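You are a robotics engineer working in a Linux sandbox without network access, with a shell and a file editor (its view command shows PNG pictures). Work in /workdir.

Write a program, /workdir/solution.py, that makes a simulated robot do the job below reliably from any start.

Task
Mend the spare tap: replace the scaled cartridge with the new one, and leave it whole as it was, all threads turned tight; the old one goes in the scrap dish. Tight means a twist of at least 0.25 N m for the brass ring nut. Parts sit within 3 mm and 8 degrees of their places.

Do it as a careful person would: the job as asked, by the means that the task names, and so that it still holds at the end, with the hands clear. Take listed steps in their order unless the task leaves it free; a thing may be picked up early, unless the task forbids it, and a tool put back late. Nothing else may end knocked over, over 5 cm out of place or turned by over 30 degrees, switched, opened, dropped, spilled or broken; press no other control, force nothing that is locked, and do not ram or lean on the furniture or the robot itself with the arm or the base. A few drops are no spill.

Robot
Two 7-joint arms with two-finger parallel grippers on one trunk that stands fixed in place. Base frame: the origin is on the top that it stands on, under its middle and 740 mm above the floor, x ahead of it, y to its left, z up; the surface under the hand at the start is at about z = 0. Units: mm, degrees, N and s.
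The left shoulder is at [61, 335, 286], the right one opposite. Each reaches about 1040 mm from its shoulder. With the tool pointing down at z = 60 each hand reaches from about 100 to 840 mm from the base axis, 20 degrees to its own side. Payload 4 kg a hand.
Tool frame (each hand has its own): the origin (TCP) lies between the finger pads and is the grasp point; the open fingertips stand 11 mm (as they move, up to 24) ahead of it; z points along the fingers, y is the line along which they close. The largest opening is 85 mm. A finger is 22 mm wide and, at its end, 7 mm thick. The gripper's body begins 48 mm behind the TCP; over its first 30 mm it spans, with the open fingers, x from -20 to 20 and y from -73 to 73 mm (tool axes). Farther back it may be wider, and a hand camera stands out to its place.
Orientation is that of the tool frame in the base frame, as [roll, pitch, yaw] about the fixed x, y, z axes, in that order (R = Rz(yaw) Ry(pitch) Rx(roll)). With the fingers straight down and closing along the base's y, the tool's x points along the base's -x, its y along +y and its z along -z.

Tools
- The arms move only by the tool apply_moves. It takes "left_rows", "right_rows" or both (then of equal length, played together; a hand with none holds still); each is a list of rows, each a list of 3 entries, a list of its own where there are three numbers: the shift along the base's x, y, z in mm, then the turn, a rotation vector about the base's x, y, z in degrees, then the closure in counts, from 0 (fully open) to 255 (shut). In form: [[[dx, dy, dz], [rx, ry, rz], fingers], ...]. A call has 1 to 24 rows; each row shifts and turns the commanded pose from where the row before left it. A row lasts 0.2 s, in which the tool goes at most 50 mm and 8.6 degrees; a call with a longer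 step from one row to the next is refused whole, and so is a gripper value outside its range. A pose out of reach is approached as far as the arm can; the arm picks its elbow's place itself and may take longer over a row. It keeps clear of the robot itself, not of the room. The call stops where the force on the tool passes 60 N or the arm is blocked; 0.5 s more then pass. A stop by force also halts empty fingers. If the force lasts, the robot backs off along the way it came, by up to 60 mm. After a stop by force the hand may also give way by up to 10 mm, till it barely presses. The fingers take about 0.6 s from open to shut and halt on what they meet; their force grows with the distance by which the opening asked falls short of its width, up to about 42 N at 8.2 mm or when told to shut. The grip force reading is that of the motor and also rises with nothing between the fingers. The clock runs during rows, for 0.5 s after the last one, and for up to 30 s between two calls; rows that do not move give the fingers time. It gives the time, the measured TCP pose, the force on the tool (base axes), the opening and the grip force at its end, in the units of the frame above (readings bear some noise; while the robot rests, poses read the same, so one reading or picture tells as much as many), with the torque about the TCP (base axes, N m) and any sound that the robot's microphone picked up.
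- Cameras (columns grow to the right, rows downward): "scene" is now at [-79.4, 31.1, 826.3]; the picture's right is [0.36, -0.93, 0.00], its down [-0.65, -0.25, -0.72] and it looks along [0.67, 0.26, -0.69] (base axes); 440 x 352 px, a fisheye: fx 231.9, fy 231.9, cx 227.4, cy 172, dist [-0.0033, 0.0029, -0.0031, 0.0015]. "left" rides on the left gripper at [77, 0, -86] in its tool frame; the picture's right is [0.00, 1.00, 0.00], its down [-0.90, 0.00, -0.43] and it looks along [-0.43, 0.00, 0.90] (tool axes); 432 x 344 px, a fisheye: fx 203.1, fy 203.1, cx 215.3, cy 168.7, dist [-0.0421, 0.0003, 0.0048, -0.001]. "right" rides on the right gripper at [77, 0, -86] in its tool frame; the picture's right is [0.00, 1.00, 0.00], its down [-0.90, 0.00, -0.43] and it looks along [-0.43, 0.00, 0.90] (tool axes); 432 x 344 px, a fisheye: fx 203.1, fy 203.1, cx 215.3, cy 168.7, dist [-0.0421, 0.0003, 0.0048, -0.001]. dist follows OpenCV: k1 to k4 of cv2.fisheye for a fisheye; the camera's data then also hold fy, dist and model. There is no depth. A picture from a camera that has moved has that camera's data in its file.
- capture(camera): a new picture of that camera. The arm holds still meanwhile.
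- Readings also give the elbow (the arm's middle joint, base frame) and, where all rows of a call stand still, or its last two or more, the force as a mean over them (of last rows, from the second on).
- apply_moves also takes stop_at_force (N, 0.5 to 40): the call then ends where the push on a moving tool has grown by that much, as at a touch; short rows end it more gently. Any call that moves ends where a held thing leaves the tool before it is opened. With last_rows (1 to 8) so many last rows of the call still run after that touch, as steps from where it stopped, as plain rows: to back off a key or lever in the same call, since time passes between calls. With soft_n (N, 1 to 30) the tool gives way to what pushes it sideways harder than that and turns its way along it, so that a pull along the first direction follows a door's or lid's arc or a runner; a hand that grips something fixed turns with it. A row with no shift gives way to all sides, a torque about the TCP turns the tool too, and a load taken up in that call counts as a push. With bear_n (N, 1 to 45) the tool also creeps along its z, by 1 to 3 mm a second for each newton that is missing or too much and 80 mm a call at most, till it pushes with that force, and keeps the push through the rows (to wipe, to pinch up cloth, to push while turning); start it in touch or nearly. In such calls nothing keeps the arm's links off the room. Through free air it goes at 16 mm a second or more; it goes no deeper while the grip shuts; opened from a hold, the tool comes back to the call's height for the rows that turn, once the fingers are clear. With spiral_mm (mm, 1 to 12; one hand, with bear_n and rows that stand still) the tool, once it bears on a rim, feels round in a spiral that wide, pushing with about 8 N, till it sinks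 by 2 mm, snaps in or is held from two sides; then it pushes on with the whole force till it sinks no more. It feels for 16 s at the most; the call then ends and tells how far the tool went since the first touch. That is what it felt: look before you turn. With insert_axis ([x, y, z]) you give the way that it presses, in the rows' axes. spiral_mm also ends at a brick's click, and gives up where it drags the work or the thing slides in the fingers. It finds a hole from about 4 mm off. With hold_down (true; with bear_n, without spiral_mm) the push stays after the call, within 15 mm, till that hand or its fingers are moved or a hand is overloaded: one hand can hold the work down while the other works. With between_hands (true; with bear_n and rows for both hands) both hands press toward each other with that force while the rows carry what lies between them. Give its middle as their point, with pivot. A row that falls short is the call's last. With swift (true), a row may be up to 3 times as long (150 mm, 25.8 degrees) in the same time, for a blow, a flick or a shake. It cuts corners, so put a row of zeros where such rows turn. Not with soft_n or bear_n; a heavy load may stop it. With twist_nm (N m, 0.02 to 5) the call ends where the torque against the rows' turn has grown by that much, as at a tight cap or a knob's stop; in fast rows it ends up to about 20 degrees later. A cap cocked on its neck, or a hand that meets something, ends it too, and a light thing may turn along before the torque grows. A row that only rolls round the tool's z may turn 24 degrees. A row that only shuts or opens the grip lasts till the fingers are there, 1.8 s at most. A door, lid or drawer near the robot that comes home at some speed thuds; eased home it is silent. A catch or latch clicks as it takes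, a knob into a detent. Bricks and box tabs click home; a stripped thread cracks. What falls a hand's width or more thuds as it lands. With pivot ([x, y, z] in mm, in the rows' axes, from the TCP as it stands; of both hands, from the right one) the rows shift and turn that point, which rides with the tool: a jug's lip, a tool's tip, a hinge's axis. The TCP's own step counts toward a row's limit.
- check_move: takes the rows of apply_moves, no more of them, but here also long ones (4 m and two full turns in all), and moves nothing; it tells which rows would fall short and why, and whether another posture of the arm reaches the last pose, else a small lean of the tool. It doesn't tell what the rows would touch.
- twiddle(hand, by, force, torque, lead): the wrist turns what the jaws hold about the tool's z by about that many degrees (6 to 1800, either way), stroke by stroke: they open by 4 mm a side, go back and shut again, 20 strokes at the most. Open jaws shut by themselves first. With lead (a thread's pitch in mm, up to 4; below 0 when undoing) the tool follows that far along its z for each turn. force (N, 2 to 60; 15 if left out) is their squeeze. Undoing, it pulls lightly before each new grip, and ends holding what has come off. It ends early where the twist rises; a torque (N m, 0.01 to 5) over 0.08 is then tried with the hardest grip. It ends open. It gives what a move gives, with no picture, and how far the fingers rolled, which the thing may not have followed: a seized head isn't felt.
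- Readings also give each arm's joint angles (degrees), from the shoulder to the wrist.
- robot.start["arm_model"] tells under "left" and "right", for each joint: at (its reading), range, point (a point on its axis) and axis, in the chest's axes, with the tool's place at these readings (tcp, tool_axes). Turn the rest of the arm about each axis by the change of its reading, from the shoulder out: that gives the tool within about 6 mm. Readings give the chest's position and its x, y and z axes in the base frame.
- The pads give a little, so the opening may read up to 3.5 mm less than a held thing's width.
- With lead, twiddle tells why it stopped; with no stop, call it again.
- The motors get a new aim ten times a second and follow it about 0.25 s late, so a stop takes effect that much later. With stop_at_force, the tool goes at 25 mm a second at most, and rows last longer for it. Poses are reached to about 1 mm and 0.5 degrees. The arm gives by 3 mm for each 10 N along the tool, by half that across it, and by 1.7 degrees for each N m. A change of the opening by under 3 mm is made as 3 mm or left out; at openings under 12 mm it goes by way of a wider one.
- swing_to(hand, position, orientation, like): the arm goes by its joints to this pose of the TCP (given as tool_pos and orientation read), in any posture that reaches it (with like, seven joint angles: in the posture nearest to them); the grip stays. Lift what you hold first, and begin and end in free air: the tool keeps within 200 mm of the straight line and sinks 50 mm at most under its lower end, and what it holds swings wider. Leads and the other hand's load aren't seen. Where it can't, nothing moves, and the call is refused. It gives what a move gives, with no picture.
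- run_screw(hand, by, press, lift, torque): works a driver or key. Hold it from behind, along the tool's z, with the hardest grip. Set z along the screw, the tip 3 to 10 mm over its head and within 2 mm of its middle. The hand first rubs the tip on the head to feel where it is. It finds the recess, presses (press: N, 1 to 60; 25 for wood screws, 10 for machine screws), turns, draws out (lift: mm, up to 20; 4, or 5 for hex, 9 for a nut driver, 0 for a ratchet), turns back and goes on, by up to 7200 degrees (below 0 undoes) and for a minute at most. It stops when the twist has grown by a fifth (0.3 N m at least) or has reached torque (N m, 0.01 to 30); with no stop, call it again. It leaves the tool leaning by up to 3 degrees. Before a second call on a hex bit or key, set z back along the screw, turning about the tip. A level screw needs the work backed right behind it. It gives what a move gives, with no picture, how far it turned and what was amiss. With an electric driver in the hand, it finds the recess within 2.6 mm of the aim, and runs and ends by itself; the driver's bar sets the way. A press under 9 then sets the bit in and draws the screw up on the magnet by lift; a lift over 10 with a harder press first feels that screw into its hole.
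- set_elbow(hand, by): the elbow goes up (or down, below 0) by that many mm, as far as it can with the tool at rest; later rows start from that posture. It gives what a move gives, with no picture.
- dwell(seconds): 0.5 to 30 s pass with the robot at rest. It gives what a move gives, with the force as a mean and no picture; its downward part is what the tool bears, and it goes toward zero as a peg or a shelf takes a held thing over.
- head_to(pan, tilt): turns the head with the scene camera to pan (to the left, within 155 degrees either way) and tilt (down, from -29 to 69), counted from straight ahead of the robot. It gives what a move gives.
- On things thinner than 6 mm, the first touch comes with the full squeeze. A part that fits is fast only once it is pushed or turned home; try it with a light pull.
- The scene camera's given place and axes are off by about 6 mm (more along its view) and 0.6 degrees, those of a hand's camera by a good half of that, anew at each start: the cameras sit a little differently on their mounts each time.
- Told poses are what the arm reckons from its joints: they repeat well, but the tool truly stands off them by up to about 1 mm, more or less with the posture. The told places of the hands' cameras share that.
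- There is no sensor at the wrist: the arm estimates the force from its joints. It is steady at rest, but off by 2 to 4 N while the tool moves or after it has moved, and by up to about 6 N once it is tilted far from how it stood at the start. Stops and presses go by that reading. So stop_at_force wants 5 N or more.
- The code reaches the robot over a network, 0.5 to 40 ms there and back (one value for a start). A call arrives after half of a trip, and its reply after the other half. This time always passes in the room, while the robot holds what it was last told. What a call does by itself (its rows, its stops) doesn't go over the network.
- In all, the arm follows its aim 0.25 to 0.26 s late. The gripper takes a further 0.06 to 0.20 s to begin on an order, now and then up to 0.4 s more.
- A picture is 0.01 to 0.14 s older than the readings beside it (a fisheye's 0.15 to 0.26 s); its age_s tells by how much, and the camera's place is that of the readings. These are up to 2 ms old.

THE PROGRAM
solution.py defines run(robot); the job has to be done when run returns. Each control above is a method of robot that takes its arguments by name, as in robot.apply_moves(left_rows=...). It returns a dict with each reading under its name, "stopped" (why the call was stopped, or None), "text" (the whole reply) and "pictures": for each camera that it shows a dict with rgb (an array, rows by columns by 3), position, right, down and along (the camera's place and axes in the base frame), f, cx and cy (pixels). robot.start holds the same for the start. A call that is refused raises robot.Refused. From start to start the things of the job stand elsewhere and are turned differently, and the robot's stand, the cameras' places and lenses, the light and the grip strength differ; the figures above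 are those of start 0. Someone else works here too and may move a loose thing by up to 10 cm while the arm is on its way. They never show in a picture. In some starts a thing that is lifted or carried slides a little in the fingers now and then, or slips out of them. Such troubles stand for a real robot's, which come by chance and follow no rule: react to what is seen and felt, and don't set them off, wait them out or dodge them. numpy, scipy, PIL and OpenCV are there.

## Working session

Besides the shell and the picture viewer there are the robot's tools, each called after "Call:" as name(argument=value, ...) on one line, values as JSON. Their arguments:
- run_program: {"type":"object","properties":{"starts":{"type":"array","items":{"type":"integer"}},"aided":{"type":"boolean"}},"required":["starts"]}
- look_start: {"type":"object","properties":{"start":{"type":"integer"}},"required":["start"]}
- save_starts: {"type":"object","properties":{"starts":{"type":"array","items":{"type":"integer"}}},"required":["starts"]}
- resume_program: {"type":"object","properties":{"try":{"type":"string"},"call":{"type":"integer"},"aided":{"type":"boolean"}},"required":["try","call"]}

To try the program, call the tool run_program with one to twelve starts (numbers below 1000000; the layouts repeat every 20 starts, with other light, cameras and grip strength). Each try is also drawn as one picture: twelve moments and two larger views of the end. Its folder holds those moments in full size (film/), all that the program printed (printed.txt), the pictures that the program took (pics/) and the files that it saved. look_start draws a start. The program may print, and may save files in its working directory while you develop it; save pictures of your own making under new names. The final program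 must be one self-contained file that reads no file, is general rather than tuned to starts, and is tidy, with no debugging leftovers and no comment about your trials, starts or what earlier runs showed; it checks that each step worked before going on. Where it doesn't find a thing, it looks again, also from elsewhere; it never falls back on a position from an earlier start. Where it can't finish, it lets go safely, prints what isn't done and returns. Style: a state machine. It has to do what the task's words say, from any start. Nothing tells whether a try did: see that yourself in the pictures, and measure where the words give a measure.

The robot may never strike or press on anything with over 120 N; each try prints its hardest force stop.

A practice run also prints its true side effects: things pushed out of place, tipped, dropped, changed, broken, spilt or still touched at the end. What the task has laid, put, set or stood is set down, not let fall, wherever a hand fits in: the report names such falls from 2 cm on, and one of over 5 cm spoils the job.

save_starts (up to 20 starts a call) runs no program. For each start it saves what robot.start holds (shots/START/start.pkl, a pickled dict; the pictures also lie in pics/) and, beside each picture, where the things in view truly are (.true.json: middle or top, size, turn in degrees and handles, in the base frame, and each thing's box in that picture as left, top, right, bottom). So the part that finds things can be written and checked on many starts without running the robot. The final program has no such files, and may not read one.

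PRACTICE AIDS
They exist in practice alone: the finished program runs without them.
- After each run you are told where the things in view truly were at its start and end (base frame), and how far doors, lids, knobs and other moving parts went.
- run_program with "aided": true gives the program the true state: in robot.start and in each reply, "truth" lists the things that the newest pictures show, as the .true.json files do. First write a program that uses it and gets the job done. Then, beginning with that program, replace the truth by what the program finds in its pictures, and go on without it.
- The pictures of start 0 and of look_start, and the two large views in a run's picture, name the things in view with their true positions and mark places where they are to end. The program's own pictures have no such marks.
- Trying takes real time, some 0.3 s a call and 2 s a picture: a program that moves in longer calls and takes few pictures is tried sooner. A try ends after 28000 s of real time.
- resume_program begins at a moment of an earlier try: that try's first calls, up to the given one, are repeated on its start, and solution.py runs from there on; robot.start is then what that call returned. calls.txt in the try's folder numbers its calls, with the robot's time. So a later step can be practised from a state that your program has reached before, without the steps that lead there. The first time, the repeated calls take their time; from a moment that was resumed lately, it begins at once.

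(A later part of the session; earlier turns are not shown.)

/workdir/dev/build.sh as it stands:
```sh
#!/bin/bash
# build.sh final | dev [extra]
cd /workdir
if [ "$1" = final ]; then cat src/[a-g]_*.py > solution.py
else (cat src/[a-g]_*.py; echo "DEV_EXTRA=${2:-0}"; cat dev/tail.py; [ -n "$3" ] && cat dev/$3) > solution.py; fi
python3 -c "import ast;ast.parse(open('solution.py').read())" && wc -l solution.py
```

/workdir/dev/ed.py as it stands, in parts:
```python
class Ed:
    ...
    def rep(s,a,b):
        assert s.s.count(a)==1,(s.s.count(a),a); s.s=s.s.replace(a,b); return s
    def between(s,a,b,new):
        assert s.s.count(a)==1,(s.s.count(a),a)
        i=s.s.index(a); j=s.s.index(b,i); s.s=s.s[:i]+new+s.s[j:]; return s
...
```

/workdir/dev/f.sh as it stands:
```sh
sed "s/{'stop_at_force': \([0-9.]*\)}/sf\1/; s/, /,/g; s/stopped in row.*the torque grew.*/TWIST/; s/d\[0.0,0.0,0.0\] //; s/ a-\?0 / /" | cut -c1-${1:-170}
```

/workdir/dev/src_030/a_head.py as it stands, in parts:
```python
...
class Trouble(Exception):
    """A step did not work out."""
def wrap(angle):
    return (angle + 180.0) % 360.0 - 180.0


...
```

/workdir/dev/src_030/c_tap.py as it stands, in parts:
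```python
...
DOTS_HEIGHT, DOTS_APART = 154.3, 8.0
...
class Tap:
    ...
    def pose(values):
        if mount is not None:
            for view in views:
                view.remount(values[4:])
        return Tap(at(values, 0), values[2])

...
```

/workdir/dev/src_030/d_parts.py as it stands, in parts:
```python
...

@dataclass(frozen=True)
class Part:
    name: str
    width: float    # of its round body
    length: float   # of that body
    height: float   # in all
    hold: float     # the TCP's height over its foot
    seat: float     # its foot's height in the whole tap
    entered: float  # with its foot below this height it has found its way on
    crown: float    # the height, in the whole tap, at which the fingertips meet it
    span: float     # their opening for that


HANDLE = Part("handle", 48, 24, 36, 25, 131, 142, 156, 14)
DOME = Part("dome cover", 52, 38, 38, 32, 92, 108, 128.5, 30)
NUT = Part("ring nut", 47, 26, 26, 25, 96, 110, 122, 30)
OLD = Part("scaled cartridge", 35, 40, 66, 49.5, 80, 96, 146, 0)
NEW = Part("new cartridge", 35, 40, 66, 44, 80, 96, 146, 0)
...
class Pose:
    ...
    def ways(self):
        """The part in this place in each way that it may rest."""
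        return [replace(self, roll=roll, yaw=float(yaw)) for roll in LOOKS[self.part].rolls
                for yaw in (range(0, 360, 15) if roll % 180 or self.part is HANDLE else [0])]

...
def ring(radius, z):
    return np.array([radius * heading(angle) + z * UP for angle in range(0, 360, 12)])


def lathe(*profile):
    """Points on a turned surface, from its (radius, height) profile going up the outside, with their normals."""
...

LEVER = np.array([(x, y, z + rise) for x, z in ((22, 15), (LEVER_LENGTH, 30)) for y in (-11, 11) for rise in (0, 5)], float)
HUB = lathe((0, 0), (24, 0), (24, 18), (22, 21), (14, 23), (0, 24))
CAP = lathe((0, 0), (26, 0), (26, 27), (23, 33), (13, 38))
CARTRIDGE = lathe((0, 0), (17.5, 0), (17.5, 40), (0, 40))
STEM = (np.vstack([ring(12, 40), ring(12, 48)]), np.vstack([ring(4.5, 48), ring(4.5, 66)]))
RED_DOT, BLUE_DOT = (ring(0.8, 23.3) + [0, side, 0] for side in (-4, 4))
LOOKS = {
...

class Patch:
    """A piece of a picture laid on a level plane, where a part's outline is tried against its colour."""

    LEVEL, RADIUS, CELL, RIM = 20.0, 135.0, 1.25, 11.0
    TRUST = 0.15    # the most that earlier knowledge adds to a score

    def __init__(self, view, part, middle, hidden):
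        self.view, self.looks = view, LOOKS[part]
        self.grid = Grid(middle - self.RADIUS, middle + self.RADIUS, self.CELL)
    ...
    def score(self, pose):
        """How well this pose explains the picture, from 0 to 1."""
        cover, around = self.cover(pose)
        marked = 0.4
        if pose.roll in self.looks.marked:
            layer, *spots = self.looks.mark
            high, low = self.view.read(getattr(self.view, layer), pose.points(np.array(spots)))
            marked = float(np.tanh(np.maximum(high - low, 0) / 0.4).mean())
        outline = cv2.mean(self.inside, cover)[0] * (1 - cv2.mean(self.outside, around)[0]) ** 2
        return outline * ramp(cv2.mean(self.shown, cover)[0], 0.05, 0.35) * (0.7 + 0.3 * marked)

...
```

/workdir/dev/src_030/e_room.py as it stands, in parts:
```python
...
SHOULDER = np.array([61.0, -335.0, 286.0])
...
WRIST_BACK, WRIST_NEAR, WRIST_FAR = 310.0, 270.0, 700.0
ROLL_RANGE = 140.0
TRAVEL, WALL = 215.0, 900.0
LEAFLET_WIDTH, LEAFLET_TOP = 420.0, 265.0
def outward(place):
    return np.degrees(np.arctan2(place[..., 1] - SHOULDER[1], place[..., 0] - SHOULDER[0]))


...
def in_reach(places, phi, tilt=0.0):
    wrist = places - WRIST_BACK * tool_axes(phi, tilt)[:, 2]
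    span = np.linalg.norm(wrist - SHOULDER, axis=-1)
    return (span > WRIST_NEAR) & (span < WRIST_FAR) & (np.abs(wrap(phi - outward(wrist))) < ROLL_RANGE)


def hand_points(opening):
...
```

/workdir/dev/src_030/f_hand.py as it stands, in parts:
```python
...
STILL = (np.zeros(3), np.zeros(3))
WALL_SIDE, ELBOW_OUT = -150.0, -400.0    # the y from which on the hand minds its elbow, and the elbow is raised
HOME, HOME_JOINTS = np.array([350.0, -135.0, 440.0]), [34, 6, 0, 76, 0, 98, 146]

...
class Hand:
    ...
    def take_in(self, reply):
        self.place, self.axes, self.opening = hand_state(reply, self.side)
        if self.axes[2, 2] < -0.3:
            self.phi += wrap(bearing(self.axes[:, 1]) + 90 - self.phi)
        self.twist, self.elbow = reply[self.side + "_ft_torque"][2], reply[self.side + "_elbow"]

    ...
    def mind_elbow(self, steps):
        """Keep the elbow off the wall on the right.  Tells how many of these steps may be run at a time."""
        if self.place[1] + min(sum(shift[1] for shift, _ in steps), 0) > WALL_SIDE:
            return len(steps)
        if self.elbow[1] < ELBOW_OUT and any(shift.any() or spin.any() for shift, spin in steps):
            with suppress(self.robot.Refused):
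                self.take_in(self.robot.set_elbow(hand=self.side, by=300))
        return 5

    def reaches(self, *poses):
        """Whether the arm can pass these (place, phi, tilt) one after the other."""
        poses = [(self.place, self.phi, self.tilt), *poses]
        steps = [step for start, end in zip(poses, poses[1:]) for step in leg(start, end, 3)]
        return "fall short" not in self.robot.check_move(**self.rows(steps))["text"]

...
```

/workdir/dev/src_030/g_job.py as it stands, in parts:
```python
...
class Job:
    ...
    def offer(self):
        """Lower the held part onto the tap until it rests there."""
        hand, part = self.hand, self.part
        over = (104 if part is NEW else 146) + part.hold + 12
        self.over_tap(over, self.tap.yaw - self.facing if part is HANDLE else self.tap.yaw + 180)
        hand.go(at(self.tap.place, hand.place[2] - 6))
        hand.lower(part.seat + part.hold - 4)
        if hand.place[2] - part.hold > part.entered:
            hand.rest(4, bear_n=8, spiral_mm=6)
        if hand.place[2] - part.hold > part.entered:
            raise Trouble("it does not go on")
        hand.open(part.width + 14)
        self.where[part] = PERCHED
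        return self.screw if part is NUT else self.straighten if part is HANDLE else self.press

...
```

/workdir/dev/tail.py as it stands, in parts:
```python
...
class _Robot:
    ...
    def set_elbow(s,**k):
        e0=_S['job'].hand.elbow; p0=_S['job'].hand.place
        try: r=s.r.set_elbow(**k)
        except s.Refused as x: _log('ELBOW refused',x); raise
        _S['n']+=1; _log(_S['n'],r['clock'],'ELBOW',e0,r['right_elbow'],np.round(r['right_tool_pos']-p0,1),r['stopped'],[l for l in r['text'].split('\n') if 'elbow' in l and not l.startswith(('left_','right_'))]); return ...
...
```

```bash
cd /workdir && export PYTHONPATH=dev:$PYTHONPATH && python3 - <<'E'
import sys; sys.path.insert(0,'dev')
from ed import Ed
with Ed('src/d_parts.py') as e:
    e.between('@dataclass\nclass Looks:','LEVER = np.array','''@dataclass
class Looks:
    """What tells a part in a picture."""
    colour: str         # a colour class of View
    marks: dict         # for each roll that it can rest in: a layer of View, points where it is high and where low
    body: tuple         # from lathe
    extras: tuple = ()  # more convex pieces in that colour
    holes: tuple = ()   # convex pieces that may show any colour
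    mirror: bool = False


''')
    e.between('RED_DOT, BLUE_DOT =','class Patch:','''DOTS = ("ruddy", ring(0.8, 23.3) + [0, -DOTS_APART / 2, 0], ring(0.8, 23.3) + [0, DOTS_APART / 2, 0])
CAP_HOLE, NUT_HOLE = ("shade", ring(16, 37), ring(10, 38)), (ring(15, 26), ring(10, 26))
PALE_STEM = ("grey", np.vstack([ring(7, 46), ring(2, 57)])[::2], ring(15, 30))
LOOKS = {
    HANDLE: Looks("grey", {0: DOTS, 90: None, 180: None, 270: None}, HUB, (LEVER,), mirror=True),
    DOME: Looks("grey", {0: CAP_HOLE, 90: None, 180: CAP_HOLE}, CAP, holes=(ring(14, 38),), mirror=True),
    NUT: Looks("brass", {0: ("shade", *NUT_HOLE), 90: None, 180: ("brass", *NUT_HOLE)},
               lathe((0, 0), (23.5, 0), (23.5, 26), (0, 26)), holes=(ring(13.5, 26),)),
    OLD: Looks("mottled", {0: None, 90: None}, CARTRIDGE, STEM),
    NEW: Looks("blue", {0: PALE_STEM, 90: PALE_STEM}, CARTRIDGE, holes=STEM),
}


''')
    e.rep("for roll in LOOKS[self.part].rolls","for roll in LOOKS[self.part].marks")
    e.rep("""        if pose.roll in self.looks.marked:
            layer, *spots = self.looks.mark
""","""        if self.looks.marks[pose.roll]:
            layer, *spots = self.looks.marks[pose.roll]
""")
with Ed('src/e_room.py') as e:
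    e.rep("""    span = np.linalg.norm(wrist - SHOULDER, axis=-1)
    return (span > WRIST_NEAR) & (span < WRIST_FAR) & (np.abs(wrap(phi - outward(wrist))) < ROLL_RANGE)
""","""    span = np.linalg.norm(wrist - SHOULDER, axis=-1)
    off_wall = wrist[..., 1] > np.minimum(places[..., 1] - 25, WRIST_OUT)
    return (span > WRIST_NEAR) & (span < WRIST_FAR) & (np.abs(wrap(phi - outward(wrist))) < ROLL_RANGE) & off_wall
""")
    e.rep("ROLL_RANGE = 140.0\n","WRIST_OUT = -410.0    # the y beyond which a leaning hand would bring its elbow to the wall\nROLL_RANGE = 140.0\n")
with Ed('src/f_hand.py') as e:
    e.rep("WALL_SIDE, ELBOW_OUT = -150.0, -400.0    # the y from which on the hand minds its elbow, and the elbow is raised\n",
          "ELBOW_OUT, ELBOW_LIMIT = -400.0, -530.0    # the y at which the elbow is raised, and which it is not to pass\n")
    e.between("        if self.place[1] + min(","    def reaches",'''        if self.elbow[1] < ELBOW_OUT and any(shift.any() or spin.any() for shift, spin in steps):
            with suppress(self.robot.Refused):
                self.take_in(self.robot.set_elbow(hand=self.side, by=300))
        drift = np.cumsum([np.abs(shift) @ [0.3, 0.7, 0.3] + np.abs(spin) @ [9.0, 9.0, 1.0] for shift, spin in steps])
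        return int((drift <= max(self.elbow[1] - ELBOW_LIMIT, drift[0])).sum())

''')
with Ed('src/g_job.py') as e:
    e.rep("""        if hand.place[2] - part.hold > part.entered:
            raise Trouble("it does not go on")
""","""        if hand.place[2] - part.hold > part.entered:
            if part in (NUT, DOME):    # upside down, unless the next look says otherwise
                self.held = replace(self.held, roll=180)
            raise Trouble("it does not go on")
""")
E
cat dev/ed.py; python3 dev/t39.py ring | grep 180; grep -n "DOTS_APART" src/*.py
```

```text
class Ed:
    def __init__(s,f): s.f='/workdir/'+f; s.s=open(s.f).read()
    def rep(s,a,b):
        assert s.s.count(a)==1,(s.s.count(a),a); s.s=s.s.replace(a,b); return s
    def between(s,a,b,new):
        assert s.s.count(a)==1,(s.s.count(a),a)
        i=s.s.index(a); j=s.s.index(b,i); s.s=s.s[:i]+new+s.s[j:]; return s
    def __enter__(s): return s
    def __exit__(s,t,*a):
        if not t: open(s.f,'w').write(s.s)
ring (180, 0) 18 score [0.16 0.44 0.56] lead [0.   0.03 0.06] flip lead [0.   0.03 0.06] 112/v245_ring
ring (180, 1) 14 score [0.73 0.75 0.81] lead [0.15 0.16 0.21] flip lead [0.15 0.16 0.21] 315/v548_ring
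ring (180, 2) 13 score [0.66 0.74 0.75] lead [0.03 0.11 0.14] flip lead [0.03 0.11 0.14] 112/v233_ring
src/c_tap.py:5:DOTS_HEIGHT, DOTS_APART = 154.3, 8.0
src/c_tap.py:55:    aside = DOTS_APART / 2 * heading(tap.yaw + 90)
src/d_parts.py:139:DOTS = ("ruddy", ring(0.8, 23.3) + [0, -DOTS_APART / 2, 0], ring(0.8, 23.3) + [0, DOTS_APART / 2, 0])
```

```bash
cd /workdir && sed -i 's/SLIPS=4; SLIP_P=.*/SLIPS=4; SLIP_P=dict(handle=.3,dome=.5,ring=.6,scaled=.3,new=.4)/' dev/tail.py && dev/build.sh dev 2
```

```text
1613 solution.py
```

Call:
run_program(starts=[315,333,335,336,337,338,322,330], aided=true)

```text
start 315: the program ran to its end; ended at 1098 s after 727 calls; force stops 3, the hardest at 65 N; side effects: none; picture: runs/031_start315/film.png
truly, at the start (base frame, mm): spare mixer tap middle [213.0, 18.0, 52.0], turned -125.0 degrees; new cartridge middle [253.0, 209.0, 41.0], turned -136.0 degrees; chrome dome cover middle [233.0, 46.0, 111.0], turned -125.0 degrees; mixer handle middle [213.0, 18.0, 149.0], turned -125.0 degrees; scrap dish top [361.0, -231.0, 4.0], turned -108.0 degrees; spare tap leaflet middle [578.0, -27.0, 133.0], turned -95.0 degrees; scrap dish middle [361.0, -231.0, 13.0], turned -108.0 degrees
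truly, at the end (base frame, mm): spare mixer tap middle [213.0, 18.0, 52.0], turned -125.0 degrees; new cartridge middle [233.0, 47.0, 113.0], turned 151.0 degrees; brass ring nut middle [266.0, -14.0, 25.0], turned 17.0 degrees; chrome dome cover middle [381.0, 148.0, 19.0], turned -86.0 degrees; mixer handle middle [332.0, -74.0, 18.0], turned -143.0 degrees; scaled cartridge middle [338.0, -241.0, 21.0], turned 109.0 degrees; scrap dish top [361.0, -231.0, 4.0], turned -108.0 degrees; cartridge board middle [283.0, 259.0, 4.0], turned -68.0 degrees; mill crank middle [-15.0, 175.0, 13.0], turned -178.0 degrees; spare tap leaflet middle [578.0, -27.0, 133.0], turned -95.0 degrees
take_off (handle): the part slipped out of the fingers
take_off (dome cover): the part slipped out of the fingers
park (ring nut): the part slipped out of the fingers
fetch (ring nut): the fingers cannot get round it
fetch (ring nut): the arm was stopped: stopped in row 6 (right hand): the force on the tool passed its limit at 60 N (the readings are from after the stop); the commanded pose is now the measured one
take_off (scaled cartridge): the part slipped out of the fingers
fetch (ring nut): the fingers cannot get round it
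fetch (ring nut): the fingers cannot get round it
fetch (ring nut): the arm was stopped: stopped in row 6 (right hand): the force on the tool passed its limit at 65 N (the readings are from after the stop); the commanded pose is now the measured one
fetch (ring nut): the arm cannot reach its aim
recover (ring nut): the arm was stopped: stopped in row 1 (right hand): the force on the tool passed its limit at 61 N (the readings are from after the stop); the commanded pose is now the measured one
fetch (ring nut): the fingers cannot get round it
fetch (ring nut): it is out of reach
fetch (ring nut): the fingers did not close on it
fetch (ring nut): it is not where it was
fetch (ring nut): the fingers cannot get round it
fetch (ring nut): it is not where it was
Not done: the handle is on the table.
Not done: the dome cover is on the table.
Not done: the ring nut is not found.
real 1652 calls 723

start 333: the program ran to its end; ended at 840 s after 539 calls; force stops 0; side effects: tap cartridge old was dropped, not set down; picture: runs/031_start333/film.png
truly, at the start (base frame, mm): spare mixer tap middle [281.0, -19.0, 52.0], turned -133.0 degrees; new cartridge middle [210.0, 259.0, 41.0], turned 58.0 degrees; chrome dome cover middle [305.0, 6.0, 111.0], turned -133.0 degrees; mixer handle middle [281.0, -19.0, 149.0], turned -133.0 degrees; scrap dish top [269.0, -252.0, 4.0], turned -60.0 degrees; scrap dish middle [269.0, -252.0, 13.0], turned -60.0 degrees; spare tap leaflet middle [527.0, 52.0, 133.0], turned -93.0 degrees
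truly, at the end (base frame, mm): spare mixer tap middle [281.0, -19.0, 52.0], turned -133.0 degrees; new cartridge middle [210.0, 259.0, 41.0], turned 58.0 degrees; brass ring nut middle [465.0, -453.0, 13.0], turned -106.0 degrees; chrome dome cover middle [141.0, 77.0, 19.0], turned -120.0 degrees; mixer handle middle [408.0, -301.0, 18.0], turned 105.0 degrees; scaled cartridge middle [336.0, -172.0, 17.0], turned -121.0 degrees; scrap dish top [269.0, -250.0, 4.0], turned -60.0 degrees; cartridge board middle [239.0, 222.0, 4.0], turned -70.0 degrees; spare tap leaflet middle [527.0, 52.0, 133.0], turned -93.0 degrees
take_off (dome cover): the part slipped out of the fingers
park (ring nut): the part slipped out of the fingers
scrap (scaled cartridge): the part slipped out of the fingers
fetch (scaled cartridge): the fingers cannot get round it
fetch (scaled cartridge): the fingers cannot get round it
fetch (scaled cartridge): the fingers cannot get round it
fetch (scaled cartridge): the fingers cannot get round it
pick_off (scaled cartridge): it is not on the tap
fetch (scaled cartridge): it is not where it was
search (scaled cartridge): it is not to be seen
search (scaled cartridge): it is not to be seen
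search (scaled cartridge): it is not to be seen
search (scaled cartridge): it is not to be seen
Not done: the handle is on the table.
Not done: the dome cover is on the table.
Not done: the ring nut is on the table.
Not done: the scaled cartridge is not found.
Not done: the new cartridge is on the table.
real 1202 calls 536

start 335: the program ran to its end; ended at 695 s after 434 calls; force stops 0; side effects: none; picture: runs/031_start335/film.png
truly, at the start (base frame, mm): spare mixer tap middle [213.0, 18.0, 52.0], turned -125.0 degrees; new cartridge middle [253.0, 209.0, 41.0], turned -136.0 degrees; chrome dome cover middle [233.0, 46.0, 111.0], turned -125.0 degrees; mixer handle middle [213.0, 18.0, 149.0], turned -125.0 degrees; scrap dish top [361.0, -231.0, 4.0], turned -108.0 degrees; spare tap leaflet middle [578.0, -26.0, 133.0], turned -95.0 degrees; cartridge board middle [283.0, 259.0, 4.0], turned -68.0 degrees; scrap dish middle [361.0, -231.0, 13.0], turned -108.0 degrees
truly, at the end (base frame, mm): spare mixer tap middle [214.0, 18.0, 52.0], turned -126.0 degrees; new cartridge middle [235.0, 46.0, 113.0], turned 161.0 degrees; chrome dome cover middle [235.0, 46.0, 111.0], turned 146.0 degrees; mixer handle middle [215.0, 18.0, 149.0], turned -125.0 degrees; scaled cartridge middle [365.0, -230.0, 37.0], turned 147.0 degrees; scrap dish top [361.0, -231.0, 4.0], turned -108.0 degrees; cartridge board middle [283.0, 259.0, 4.0], turned -68.0 degrees; coarse filter middle [-15.0, -105.0, 30.0], turned -95.0 degrees; spare tap leaflet middle [578.0, -26.0, 133.0], turned -95.0 degrees; mill crank middle [-15.0, 175.0, 13.0], turned -178.0 degrees; scrap dish middle [361.0, -231.0, 13.0], turned -108.0 degrees
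take_off (ring nut): the part slipped out of the fingers
scrap (scaled cartridge): the part slipped out of the fingers
fetch (ring nut): the part slipped out of the fingers
fetch (handle): the part slipped out of the fingers
The tap is mended.
real 1104 calls 430

start 336: the program ran to its end; ended at 941 s after 589 calls; force stops 9, the hardest at 76 N; side effects: none; picture: runs/031_start336/film.png
truly, at the start (base frame, mm): spare mixer tap middle [275.0, 36.0, 52.0], turned -152.0 degrees; new cartridge middle [417.0, 232.0, 41.0], turned 115.0 degrees; chrome dome cover middle [306.0, 52.0, 111.0], turned -152.0 degrees; mixer handle middle [276.0, 36.0, 149.0], turned -152.0 degrees; scrap dish top [412.0, -253.0, 4.0], turned -84.0 degrees; spare tap leaflet middle [621.0, -44.0, 133.0], turned -85.0 degrees; scrap dish middle [412.0, -253.0, 13.0], turned -84.0 degrees; cartridge board middle [385.0, 259.0, 4.0], turned -88.0 degrees
truly, at the end (base frame, mm): spare mixer tap middle [275.0, 36.0, 52.0], turned -150.0 degrees; new cartridge middle [306.0, 53.0, 113.0], turned 44.0 degrees; brass ring nut middle [306.0, 54.0, 109.0], turned -53.0 degrees; chrome dome cover middle [341.0, 8.0, 31.0], turned -133.0 degrees; mixer handle middle [232.0, -168.0, 18.0], turned -180.0 degrees; scaled cartridge middle [412.0, -252.0, 37.0], turned -166.0 degrees; scrap dish top [412.0, -253.0, 4.0], turned -84.0 degrees; scrap dish middle [412.0, -253.0, 13.0], turned -84.0 degrees; coarse filter middle [35.0, -105.0, 30.0], turned -95.0 degrees; yellow tea towel middle [346.0, -487.0, 20.0], its own corners [[348.0, -471.0, 1.0], [464.0, -550.0, 2.0], [369.0, -459.0, 2.0], [209.0, -499.0, 2.0]], 20% lying open; spare tap leaflet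 middle [621.0, -44.0, 133.0], turned -85.0 degrees
park (dome cover): the part slipped out of the fingers
fetch (dome cover): the arm was stopped: stopped in row 5 (right hand): the force on the tool passed its limit at 76 N (the readings are from after the stop); the commanded pose is now the measured one
take_off (ring nut): the part slipped out of the fingers
offer (ring nut): the part slipped out of the fingers
fetch (dome cover): the arm was stopped: stopped in row 5 (right hand): the force on the tool passed its limit at 61 N (the readings are from after the stop); the commanded pose is now the measured one
fetch (dome cover): the arm was stopped: stopped in row 5 (right hand): the force on the tool passed its limit at 60 N (the readings are from after the stop); the commanded pose is now the measured one
fetch (dome cover): the arm was stopped: stopped in row 6 (right hand): the force on the tool passed its limit at 74 N (the readings are from after the stop); the commanded pose is now the measured one
fetch (dome cover): the arm was stopped: stopped in row 6 (right hand): the force on the tool passed its limit at 72 N (the readings are from after the stop); the commanded pose is now the measured one
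fetch (dome cover): the arm was stopped: stopped in row 6 (right hand): the force on the tool passed its limit at 73 N (the readings are from after the stop); the commanded pose is now the measured one
fetch (dome cover): the arm was stopped: stopped in row 5 (right hand): the force on the tool passed its limit at 73 N (the readings are from after the stop); the commanded pose is now the measured one
fetch (dome cover): the arm was stopped: stopped in row 6 (right hand): the force on the tool passed its limit at 63 N (the readings are from after the stop); the commanded pose is now the measured one
fetch (dome cover): the arm was stopped: stopped in row 6 (right hand): the force on the tool passed its limit at 65 N (the readings are from after the stop); the commanded pose is now the measured one
fetch (dome cover): the fingers cannot get round it
fetch (dome cover): the fingers cannot get round it
fetch (dome cover): the fingers did not close on it
Not done: the handle is on the table.
Not done: the dome cover is not found.
real 1510 calls 586

start 337: the program ran to its end; ended at 775 s after 463 calls; force stops 0; side effects: none; picture: runs/031_start337/film.png
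truly, at the start (base frame, mm): spare mixer tap middle [391.0, -108.0, 52.0], turned -71.0 degrees; new cartridge middle [356.0, 189.0, 41.0], turned -159.0 degrees; chrome dome cover middle [380.0, -75.0, 111.0], turned -71.0 degrees; mixer handle middle [391.0, -108.0, 149.0], turned -71.0 degrees; scrap dish top [346.0, -324.0, 4.0], turned -86.0 degrees; cartridge board middle [338.0, 133.0, 4.0], turned -71.0 degrees; spare tap leaflet middle [617.0, -119.0, 133.0], turned -95.0 degrees; scrap dish middle [346.0, -324.0, 13.0], turned -86.0 degrees
truly, at the end (base frame, mm): spare mixer tap middle [389.0, -109.0, 52.0], turned -69.0 degrees; new cartridge middle [377.0, -77.0, 113.0], turned -157.0 degrees; chrome dome cover middle [377.0, -77.0, 111.0], turned -136.0 degrees; mixer handle middle [389.0, -109.0, 149.0], turned -70.0 degrees; scaled cartridge middle [350.0, -324.0, 37.0], turned -175.0 degrees; scrap dish top [346.0, -324.0, 4.0], turned -86.0 degrees; spare tap leaflet middle [617.0, -119.0, 133.0], turned -95.0 degrees; cartridge board middle [338.0, 133.0, 4.0], turned -71.0 degrees; scrap dish middle [346.0, -324.0, 13.0], turned -86.0 degrees
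take_off (handle): the part slipped out of the fingers
take_off (ring nut): the part slipped out of the fingers
offer (ring nut): the part slipped out of the fingers
fetch (handle): the part slipped out of the fingers
The tap is mended.
real 1302 calls 459

start 338: the program ran to its end; ended at 839 s after 504 calls; force stops 0; side effects: none; picture: runs/031_start338/film.png
truly, at the start (base frame, mm): spare mixer tap middle [230.0, 44.0, 52.0], turned -90.0 degrees; new cartridge middle [323.0, 254.0, 41.0], turned 90.0 degrees; chrome dome cover middle [230.0, 79.0, 111.0], turned -90.0 degrees; mixer handle middle [230.0, 44.0, 149.0], turned -90.0 degrees; scrap dish top [362.0, -188.0, 4.0], turned -109.0 degrees; spare tap leaflet middle [570.0, -67.0, 133.0], turned -86.0 degrees; scrap dish middle [362.0, -188.0, 13.0], turned -109.0 degrees; cartridge board middle [281.0, 252.0, 4.0], turned -77.0 degrees
truly, at the end (base frame, mm): spare mixer tap middle [230.0, 44.0, 52.0], turned -90.0 degrees; new cartridge middle [230.0, 78.0, 113.0], turned 68.0 degrees; chrome dome cover middle [230.0, 79.0, 111.0], turned 122.0 degrees; mixer handle middle [230.0, 45.0, 149.0], turned -90.0 degrees; scaled cartridge middle [379.0, -175.0, 21.0], turned 117.0 degrees; scrap dish top [362.0, -188.0, 4.0], turned -109.0 degrees; cartridge board middle [281.0, 252.0, 4.0], turned -77.0 degrees; mill crank middle [-15.0, 175.0, 13.0], turned -178.0 degrees; coarse filter middle [-15.0, -105.0, 30.0], turned -95.0 degrees; spare tap leaflet middle [570.0, -67.0, 133.0], turned -86.0 degrees; scrap dish middle [362.0, -188.0, 13.0], turned -109.0 degrees
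park (ring nut): the part slipped out of the fingers
take_off (scaled cartridge): the part slipped out of the fingers
stand_up (ring nut): the part slipped out of the fingers
offer (dome cover): the part slipped out of the fingers
The tap is mended.
real 1338 calls 500

start 322: the program ran to its end; ended at 584 s after 362 calls; force stops 0; side effects: none; picture: runs/031_start322/film.png
truly, at the start (base frame, mm): spare mixer tap middle [291.0, 27.0, 52.0], turned -116.0 degrees; new cartridge middle [267.0, 287.0, 41.0], turned 58.0 degrees; chrome dome cover middle [306.0, 58.0, 111.0], turned -116.0 degrees; mixer handle middle [291.0, 27.0, 149.0], turned -116.0 degrees; scrap dish top [300.0, -264.0, 4.0], turned -80.0 degrees; spare tap leaflet middle [531.0, 58.0, 133.0], turned -90.0 degrees; scrap dish middle [300.0, -264.0, 13.0], turned -80.0 degrees; cartridge board middle [201.0, 271.0, 4.0], turned -108.0 degrees
truly, at the end (base frame, mm): spare mixer tap middle [291.0, 27.0, 52.0], turned -116.0 degrees; new cartridge middle [307.0, 58.0, 113.0], turned 7.0 degrees; chrome dome cover middle [307.0, 58.0, 111.0], turned 148.0 degrees; mixer handle middle [291.0, 27.0, 149.0], turned -116.0 degrees; scaled cartridge middle [314.0, -259.0, 37.0], turned -164.0 degrees; scrap dish top [300.0, -264.0, 4.0], turned -80.0 degrees; spare tap leaflet middle [531.0, 58.0, 133.0], turned -90.0 degrees; cartridge board middle [201.0, 271.0, 4.0], turned -108.0 degrees
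take_off (ring nut): the part slipped out of the fingers
The tap is mended.
real 994 calls 361

start 330: the program ran to its end; ended at 956 s after 582 calls; force stops 0; side effects: none; picture: runs/031_start330/film.png
truly, at the start (base frame, mm): spare mixer tap middle [288.0, 24.0, 52.0], turned -106.0 degrees; new cartridge middle [405.0, 217.0, 41.0], turned 113.0 degrees; chrome dome cover middle [298.0, 57.0, 111.0], turned -106.0 degrees; mixer handle middle [288.0, 24.0, 149.0], turned -106.0 degrees; scrap dish top [344.0, -238.0, 4.0], turned -86.0 degrees; scrap dish middle [344.0, -238.0, 13.0], turned -86.0 degrees; spare tap leaflet middle [612.0, 40.0, 133.0], turned -98.0 degrees; cartridge board middle [362.0, 251.0, 4.0], turned -110.0 degrees
truly, at the end (base frame, mm): spare mixer tap middle [288.0, 24.0, 52.0], turned -105.0 degrees; new cartridge middle [298.0, 58.0, 113.0], turned 134.0 degrees; chrome dome cover middle [297.0, 58.0, 111.0], turned 176.0 degrees; mixer handle middle [289.0, 24.0, 149.0], turned -105.0 degrees; scaled cartridge middle [348.0, -241.0, 37.0], turned -162.0 degrees; scrap dish top [345.0, -239.0, 4.0], turned -85.0 degrees; cartridge board middle [362.0, 251.0, 4.0], turned -110.0 degrees; spare tap leaflet middle [621.0, 43.0, 133.0], turned -96.0 degrees; coarse filter middle [35.0, -105.0, 30.0], turned -95.0 degrees; mill crank middle [35.0, 175.0, 13.0], turned -178.0 degrees; scrap dish middle [345.0, -239.0, 13.0], turned -85.0 degrees
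take_off (scaled cartridge): the part slipped out of the fingers
offer (new cartridge): the part slipped out of the fingers
park (new cartridge): the part slipped out of the fingers
fetch (dome cover): the part slipped out of the fingers
offer (handle): the part slipped out of the fingers
The tap is mended.
real 1462 calls 579
```

```bash
cd /workdir; L=runs/031_start336/log.txt; n=$(grep -n "park (dome cover): the part slipped" $L | head -1 | cut -d: -f1); sed -n "$((n-3)),$((n+32))p" $L | bash dev/f.sh 190; echo; n=$(grep -n "fetch (dome cover): the arm was stopped" $L | sed -n 2p | cut -d: -f1); sed -n "$((n-12)),$((n+10))p" $L | bash dev/f.sh 190; ls runs/031_start336/*dome*.pkl | sed 's/.*\/v//' | tr '\n' ' '
```

```text
61 105 take_off:dome d[0.0,0.0,74.3] g255  p [305.8,50.4,215.0] F [-0.2,2.0,-0.7] Tz -0.09 w 52.0 j [47,26,-15,-36]  
>>> INJECTED SLIP
64 109 park:dome d[0,0,0] g255  p [333.8,13.5,214.7] F [-0.9,2.0,0.0] Tz -0.03 w 0.0 j [39,24,-18,-17]  
>>> park (dome cover): the part slipped out of the fingers
65 110 recover:dome g207  p [333.8,13.5,214.7] F [-0.8,2.0,0.0] Tz -0.02 w 16.1 j [39,24,-18,-17]  
66 111 search:dome g0  p [333.8,13.5,214.6] F [-0.8,2.0,0.0] Tz -0.02 w 85.2 j [39,24,-18,-17]  
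67 113 search:dome d[-3.8,-13.5,115.4] a-31 g0  p [329.8,-0.2,330.4] F [-0.5,1.6,0.0] Tz 0.03 w 85.2 j [42,17,-12,-44]  
   TRUE dome cover [340.0,5.0,31.0] yaw -135.0 tilt 0
   FOUND dome cover [([339.7,3.1,8.0],0,180,0.34),([348.0,15.9,8.0],-45,90,0.28),([301.4,15.2,8.0],57,90,0.27)] 1.1s
69 120 search:dome d[-79.8,0.2,19.6] a160 g0  p [250.8,0.6,349.8] F [0.4,2.2,-0.5] Tz -0.04 w 85.2 j [27,13,-41,101]  
   TRUE dome cover [340.0,5.0,31.0] yaw -135.0 tilt 0
   FOUND dome cover [([341.7,0.4,8.0],0,0,0.5),([400.1,213.4,8.0],0,0,0.44),([339.0,-1.1,8.0],-78,90,0.43)] 1.1s
71 123 search:dome d[79.2,189.4,-19.8] g0  p [330.0,189.8,329.8] F [-1.9,1.8,0.1] Tz -0.04 w 85.2 j [50,44,-35,96]  
   TRUE dome cover [340.0,5.0,31.0] yaw -135.0 tilt 0
   FOUND dome cover [([124.7,457.4,8.0],2,90,0.44),([260.8,-123.9,0.0],-161,90,0.43),([122.3,462.8,8.0],-158,90,0.39)] 1.1s
73 128 search:dome d[0.0,-419.8,20.2] a-50 g0  p [329.3,-230.7,349.8] F [-1.0,1.0,0.0] Tz 0.02 w 85.2 j [-1,-3,-20,102]  
   TRUE dome cover [340.0,5.0,31.0] yaw -135.0 tilt 0
   FOUND dome cover [([351.3,13.6,8.0],-155,90,0.38),([351.6,14.4,8.0],-160,90,0.37),([315.4,-10.5,8.0],110,90,0.25)] 1.0s
76 130 fetch:dome g9  p [329.4,-230.4,349.8] F [-1.0,1.0,-0.1] Tz 0.02 w 82.0 j [-1,-3,-20,102]  
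77 132 fetch:dome d[7.4,138.5,-80.9] a-42 g9  p [336.8,-91.7,268.2] F [-0.7,0.8,0.2] Tz 0.06 w 82.0 j [24,12,-19,33]  
78 134 fetch:dome d[4.9,92.3,-53.9] a-28 g9  p [342.2,0.7,215.0] F [-0.5,1.4,-0.3] Tz -0.1 w 82.0 j [39,23,-15,-5]  
   TRUE dome cover [340.0,5.0,31.0] yaw -135.0 tilt 0
   FOUND dome cover [([338.9,4.6,8.0],0,180,0.54),([339.8,5.4,8.0],0,180,0.53),([342.8,3.6,8.0],0,0,0.48)] 0.9s
81 136 fetch:dome g9  p [342.1,0.6,214.9] F [-0.6,1.4,-0.3] Tz -0.11 w 82.0 j [39,23,-15,-5]  
82 137 fetch:dome d[-3.2,4.0,0.1] g9  p [339.3,4.8,215.0] F [-1.7,2.8,0.6] Tz -0.15 w 82.0 j [39,23,-15,-6]  
   TRUE dome cover [340.0,5.0,31.0] yaw -135.0 tilt 0
   FOUND dome cover [([338.7,4.8,8.0],0,180,0.6),([338.9,5.2,8.0],0,180,0.6),([342.1,3.3,8.0],0,0,0.36)] 1.0s
84 139 fetch:dome d[-0.6,0.0,-124.0] g9  p [326.5,16.4,130.8] F [0.0,-0.2,4.5] Tz 0.05 w 83.5 j [39,29,-16,-6] STOP ['stopped in row 5 (right hand): the force on the tool passed its limit at
>>> fetch (dome cover): the arm was stopped: stopped in row 5 (right hand): the force on the tool passed its limit at 76 N (the readings are from after the stop); the commanded pose is now t
85 140 recover:dome g0  p [326.5,16.4,131.0] F [-0.6,0.2,4.7] Tz 0.02 w 83.5 j [39,29,-16,-6]  
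86 142 recover:dome d[0.0,0.0,84.0] g0  p [326.2,16.5,213.3] F [-1.0,1.4,-0.9] Tz -0.1 w 85.2 j [41,24,-16,-7]  
87 144 recover:dome d[0.0,0.0,136.7] g0  p [326.4,16.3,350.7] F [-0.6,0.2,1.3] Tz -0.09 w 85.2 j [40,18,-17,-5]  
88 151.9 SWING right [349.8,-135.4,440.5] [29.8,5.4,-4.3,76.4,0.4,98.3,145.8] None
89 153 take_off:ring g42  p [349.8,-135.4,440.5] F [-0.4,2.1,1.1] Tz -0.03 w 71.2 j [30,5,-4,146]  
90 156 take_off:ring d[-24.9,106.4,-128.9] a-87 g42  p [324.1,-28.5,311.7] F [-0.5,1.5,0.3] Tz 0.04 w 71.2 j [50,13,2,45]  
91 158 take_off:ring d[-18.7,79.8,-96.6] a-65 g42  p [306.2,52.4,215.2] F [-0.1,2.0,0.0] Tz 0.0 w 71.2 j [64,25,10,-25]  

   TRUE ring nut [306.0,53.0,109.0] yaw -53.0 tilt 0
   TAP moved 0.46 [305.3,52.1] [0.0,-1.4]
359 602 press:ring d[-0.3,0.4,-3.2] g165  p [304.4,52.0,155.7] F [-1.0,0.2,-0.6] Tz 0.03 w 30.4 j [22,44,-60,-65]  
360 605 press:ring d[0.0,0.0,-16.0] g165 sf6.0 p [304.9,52.6,145.4] F [-1.6,0.3,1.0] Tz 0.14 w 30.4 j [22,44,-59,-65] STOP 
361 606 press:ring d[0.0,0.0,-5.7] g165 sf6.0 p [304.7,53.0,145.4] F [-0.9,0.7,0.1] Tz 0.15 w 30.4 j [22,44,-59,-65] STOP 
362 607 press:ring d[0.0,0.0,14.0] g165  p [304.5,52.0,159.8] F [-0.1,0.5,0.0] Tz -0.01 w 30.4 j [22,43,-60,-64]  
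363 608 press:ring d[0.0,0.0,55.2] g165  p [304.7,52.3,214.6] F [-1.4,1.3,-0.9] Tz 0.03 w 30.4 j [20,39,-64,-61]  
365 610 fetch:dome g9  p [304.7,52.3,214.4] F [-1.4,1.3,-0.7] Tz 0.03 w 82.0 j [20,39,-64,-61]  
366 611 fetch:dome d[34.0,-47.5,0.6] a22 g9  p [338.4,4.7,215.3] F [-1.7,1.2,-0.2] Tz 0.07 w 82.0 j [8,41,-71,-37]  
   TRUE dome cover [341.0,7.0,31.0] yaw -133.0 tilt 0
   FOUND dome cover [([339.9,7.3,8.0],0,180,0.59),([342.7,1.5,8.0],-17,90,0.31),([350.1,64.0,8.0],-58,90,0.3)] 1.2s
368 614 fetch:dome d[1.5,2.6,-124.3] g9  p [332.1,14.7,132.2] F [0.6,-0.2,3.6] Tz 0.09 w 83.5 j [10,47,-66,-41] STOP ['stopped in row 5 (right hand): the force on the tool passed its limit a
>>> fetch (dome cover): the arm was stopped: stopped in row 5 (right hand): the force on the tool passed its limit at 61 N (the readings are from after the stop); the commanded pose is now t
369 615 recover:dome g0  p [332.1,14.7,132.3] F [0.5,-0.5,3.7] Tz 0.1 w 83.5 j [10,47,-66,-41]  
370 616 recover:dome d[0.0,0.0,82.7] g0  p [331.4,14.4,215.1] F [-1.0,1.4,1.0] Tz -0.02 w 85.2 j [11,41,-71,-37]  
372 618 fetch:dome g9  p [331.5,14.4,214.9] F [-1.0,1.6,0.8] Tz -0.02 w 82.3 j [11,41,-70,-37]  
373 619 fetch:dome d[8.4,-7.1,0.1] a-1 g9  p [340.4,7.6,214.8] F [-1.6,2.1,0.2] Tz -0.1 w 82.3 j [9,41,-70,-36]  
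   TRUE dome cover [341.0,7.0,31.0] yaw -133.0 tilt 0
   FOUND dome cover [([340.5,7.9,8.0],0,180,0.61),([338.6,5.8,0.0],0,180,0.57),([340.9,2.3,8.0],-20,90,0.33)] 1.3s
375 622 fetch:dome d[0.1,0.3,-123.8] g9  p [337.1,13.3,128.4] F [-0.8,-0.9,4.6] Tz 0.04 w 84.0 j [11,47,-65,-41] STOP ['stopped in row 5 (right hand): the force on the tool passed its limit 
>>> fetch (dome cover): the arm was stopped: stopped in row 5 (right hand): the force on the tool passed its limit at 60 N (the readings are from after the stop); the commanded pose is now t
376 622 recover:dome g0  p [337.3,12.9,128.9] F [0.3,0.7,3.6] Tz -0.07 w 84.0 j [11,47,-65,-41]  
377 624 recover:dome d[0.0,0.0,86.1] g0  p [336.1,12.0,215.2] F [-1.1,1.6,1.1] Tz 0.08 w 85.2 j [11,41,-70,-36]  
053_take_off_dome.pkl 055_take_off_dome.pkl 057_take_off_dome.pkl 068_search_dome.pkl 070_search_dome.pkl 072_search_dome.pkl 074_search_dome.pkl 079_fetch_dome.pkl 083_fetch_dome.pkl 367_fetch_dome.pkl 374_fetch_dome.pkl 384_fetch_dome.pkl 391_fetch_dome.pkl 401_fetch_dome.pkl 408_fetch_dome.pkl 418_fetch_dome.pkl 426_fetch_dome.pkl 436_fetch_dome.pkl 438_fetch_dome.pkl 446_fetch_dome.pkl 448_fetch_dome.pkl 456_fetch_dome.pkl 458_fetch_dome.pkl 466_fetch_dome.pkl 468_fetch_dome.pkl 476_fetch_dome.pkl 478_fetch_dome.pkl 489_search_dome.pkl 491_search_dome.pkl 493_search_dome.pkl 495_search_dome.pkl 500_fetch_dome.pkl 504_fetch_dome.pkl 506_fetch_dome.pkl 514_fetch_dome.pkl 516_fetch_dome.pkl 521_fetch_dome.pkl 525_fetch_dome.pkl 527_fetch_dome.pkl 537_search_dome.pkl 540_search_dome.pkl 542_search_dome.pkl 544_search_dome.pkl 551_fetch_dome.pkl 558_fetch_dome.pkl 565_fetch_dome.pkl 567_fetch_dome.pkl 575_fetch_dome.pkl 577_fetch_dome.pkl 580_fetch_dome.pkl 
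```

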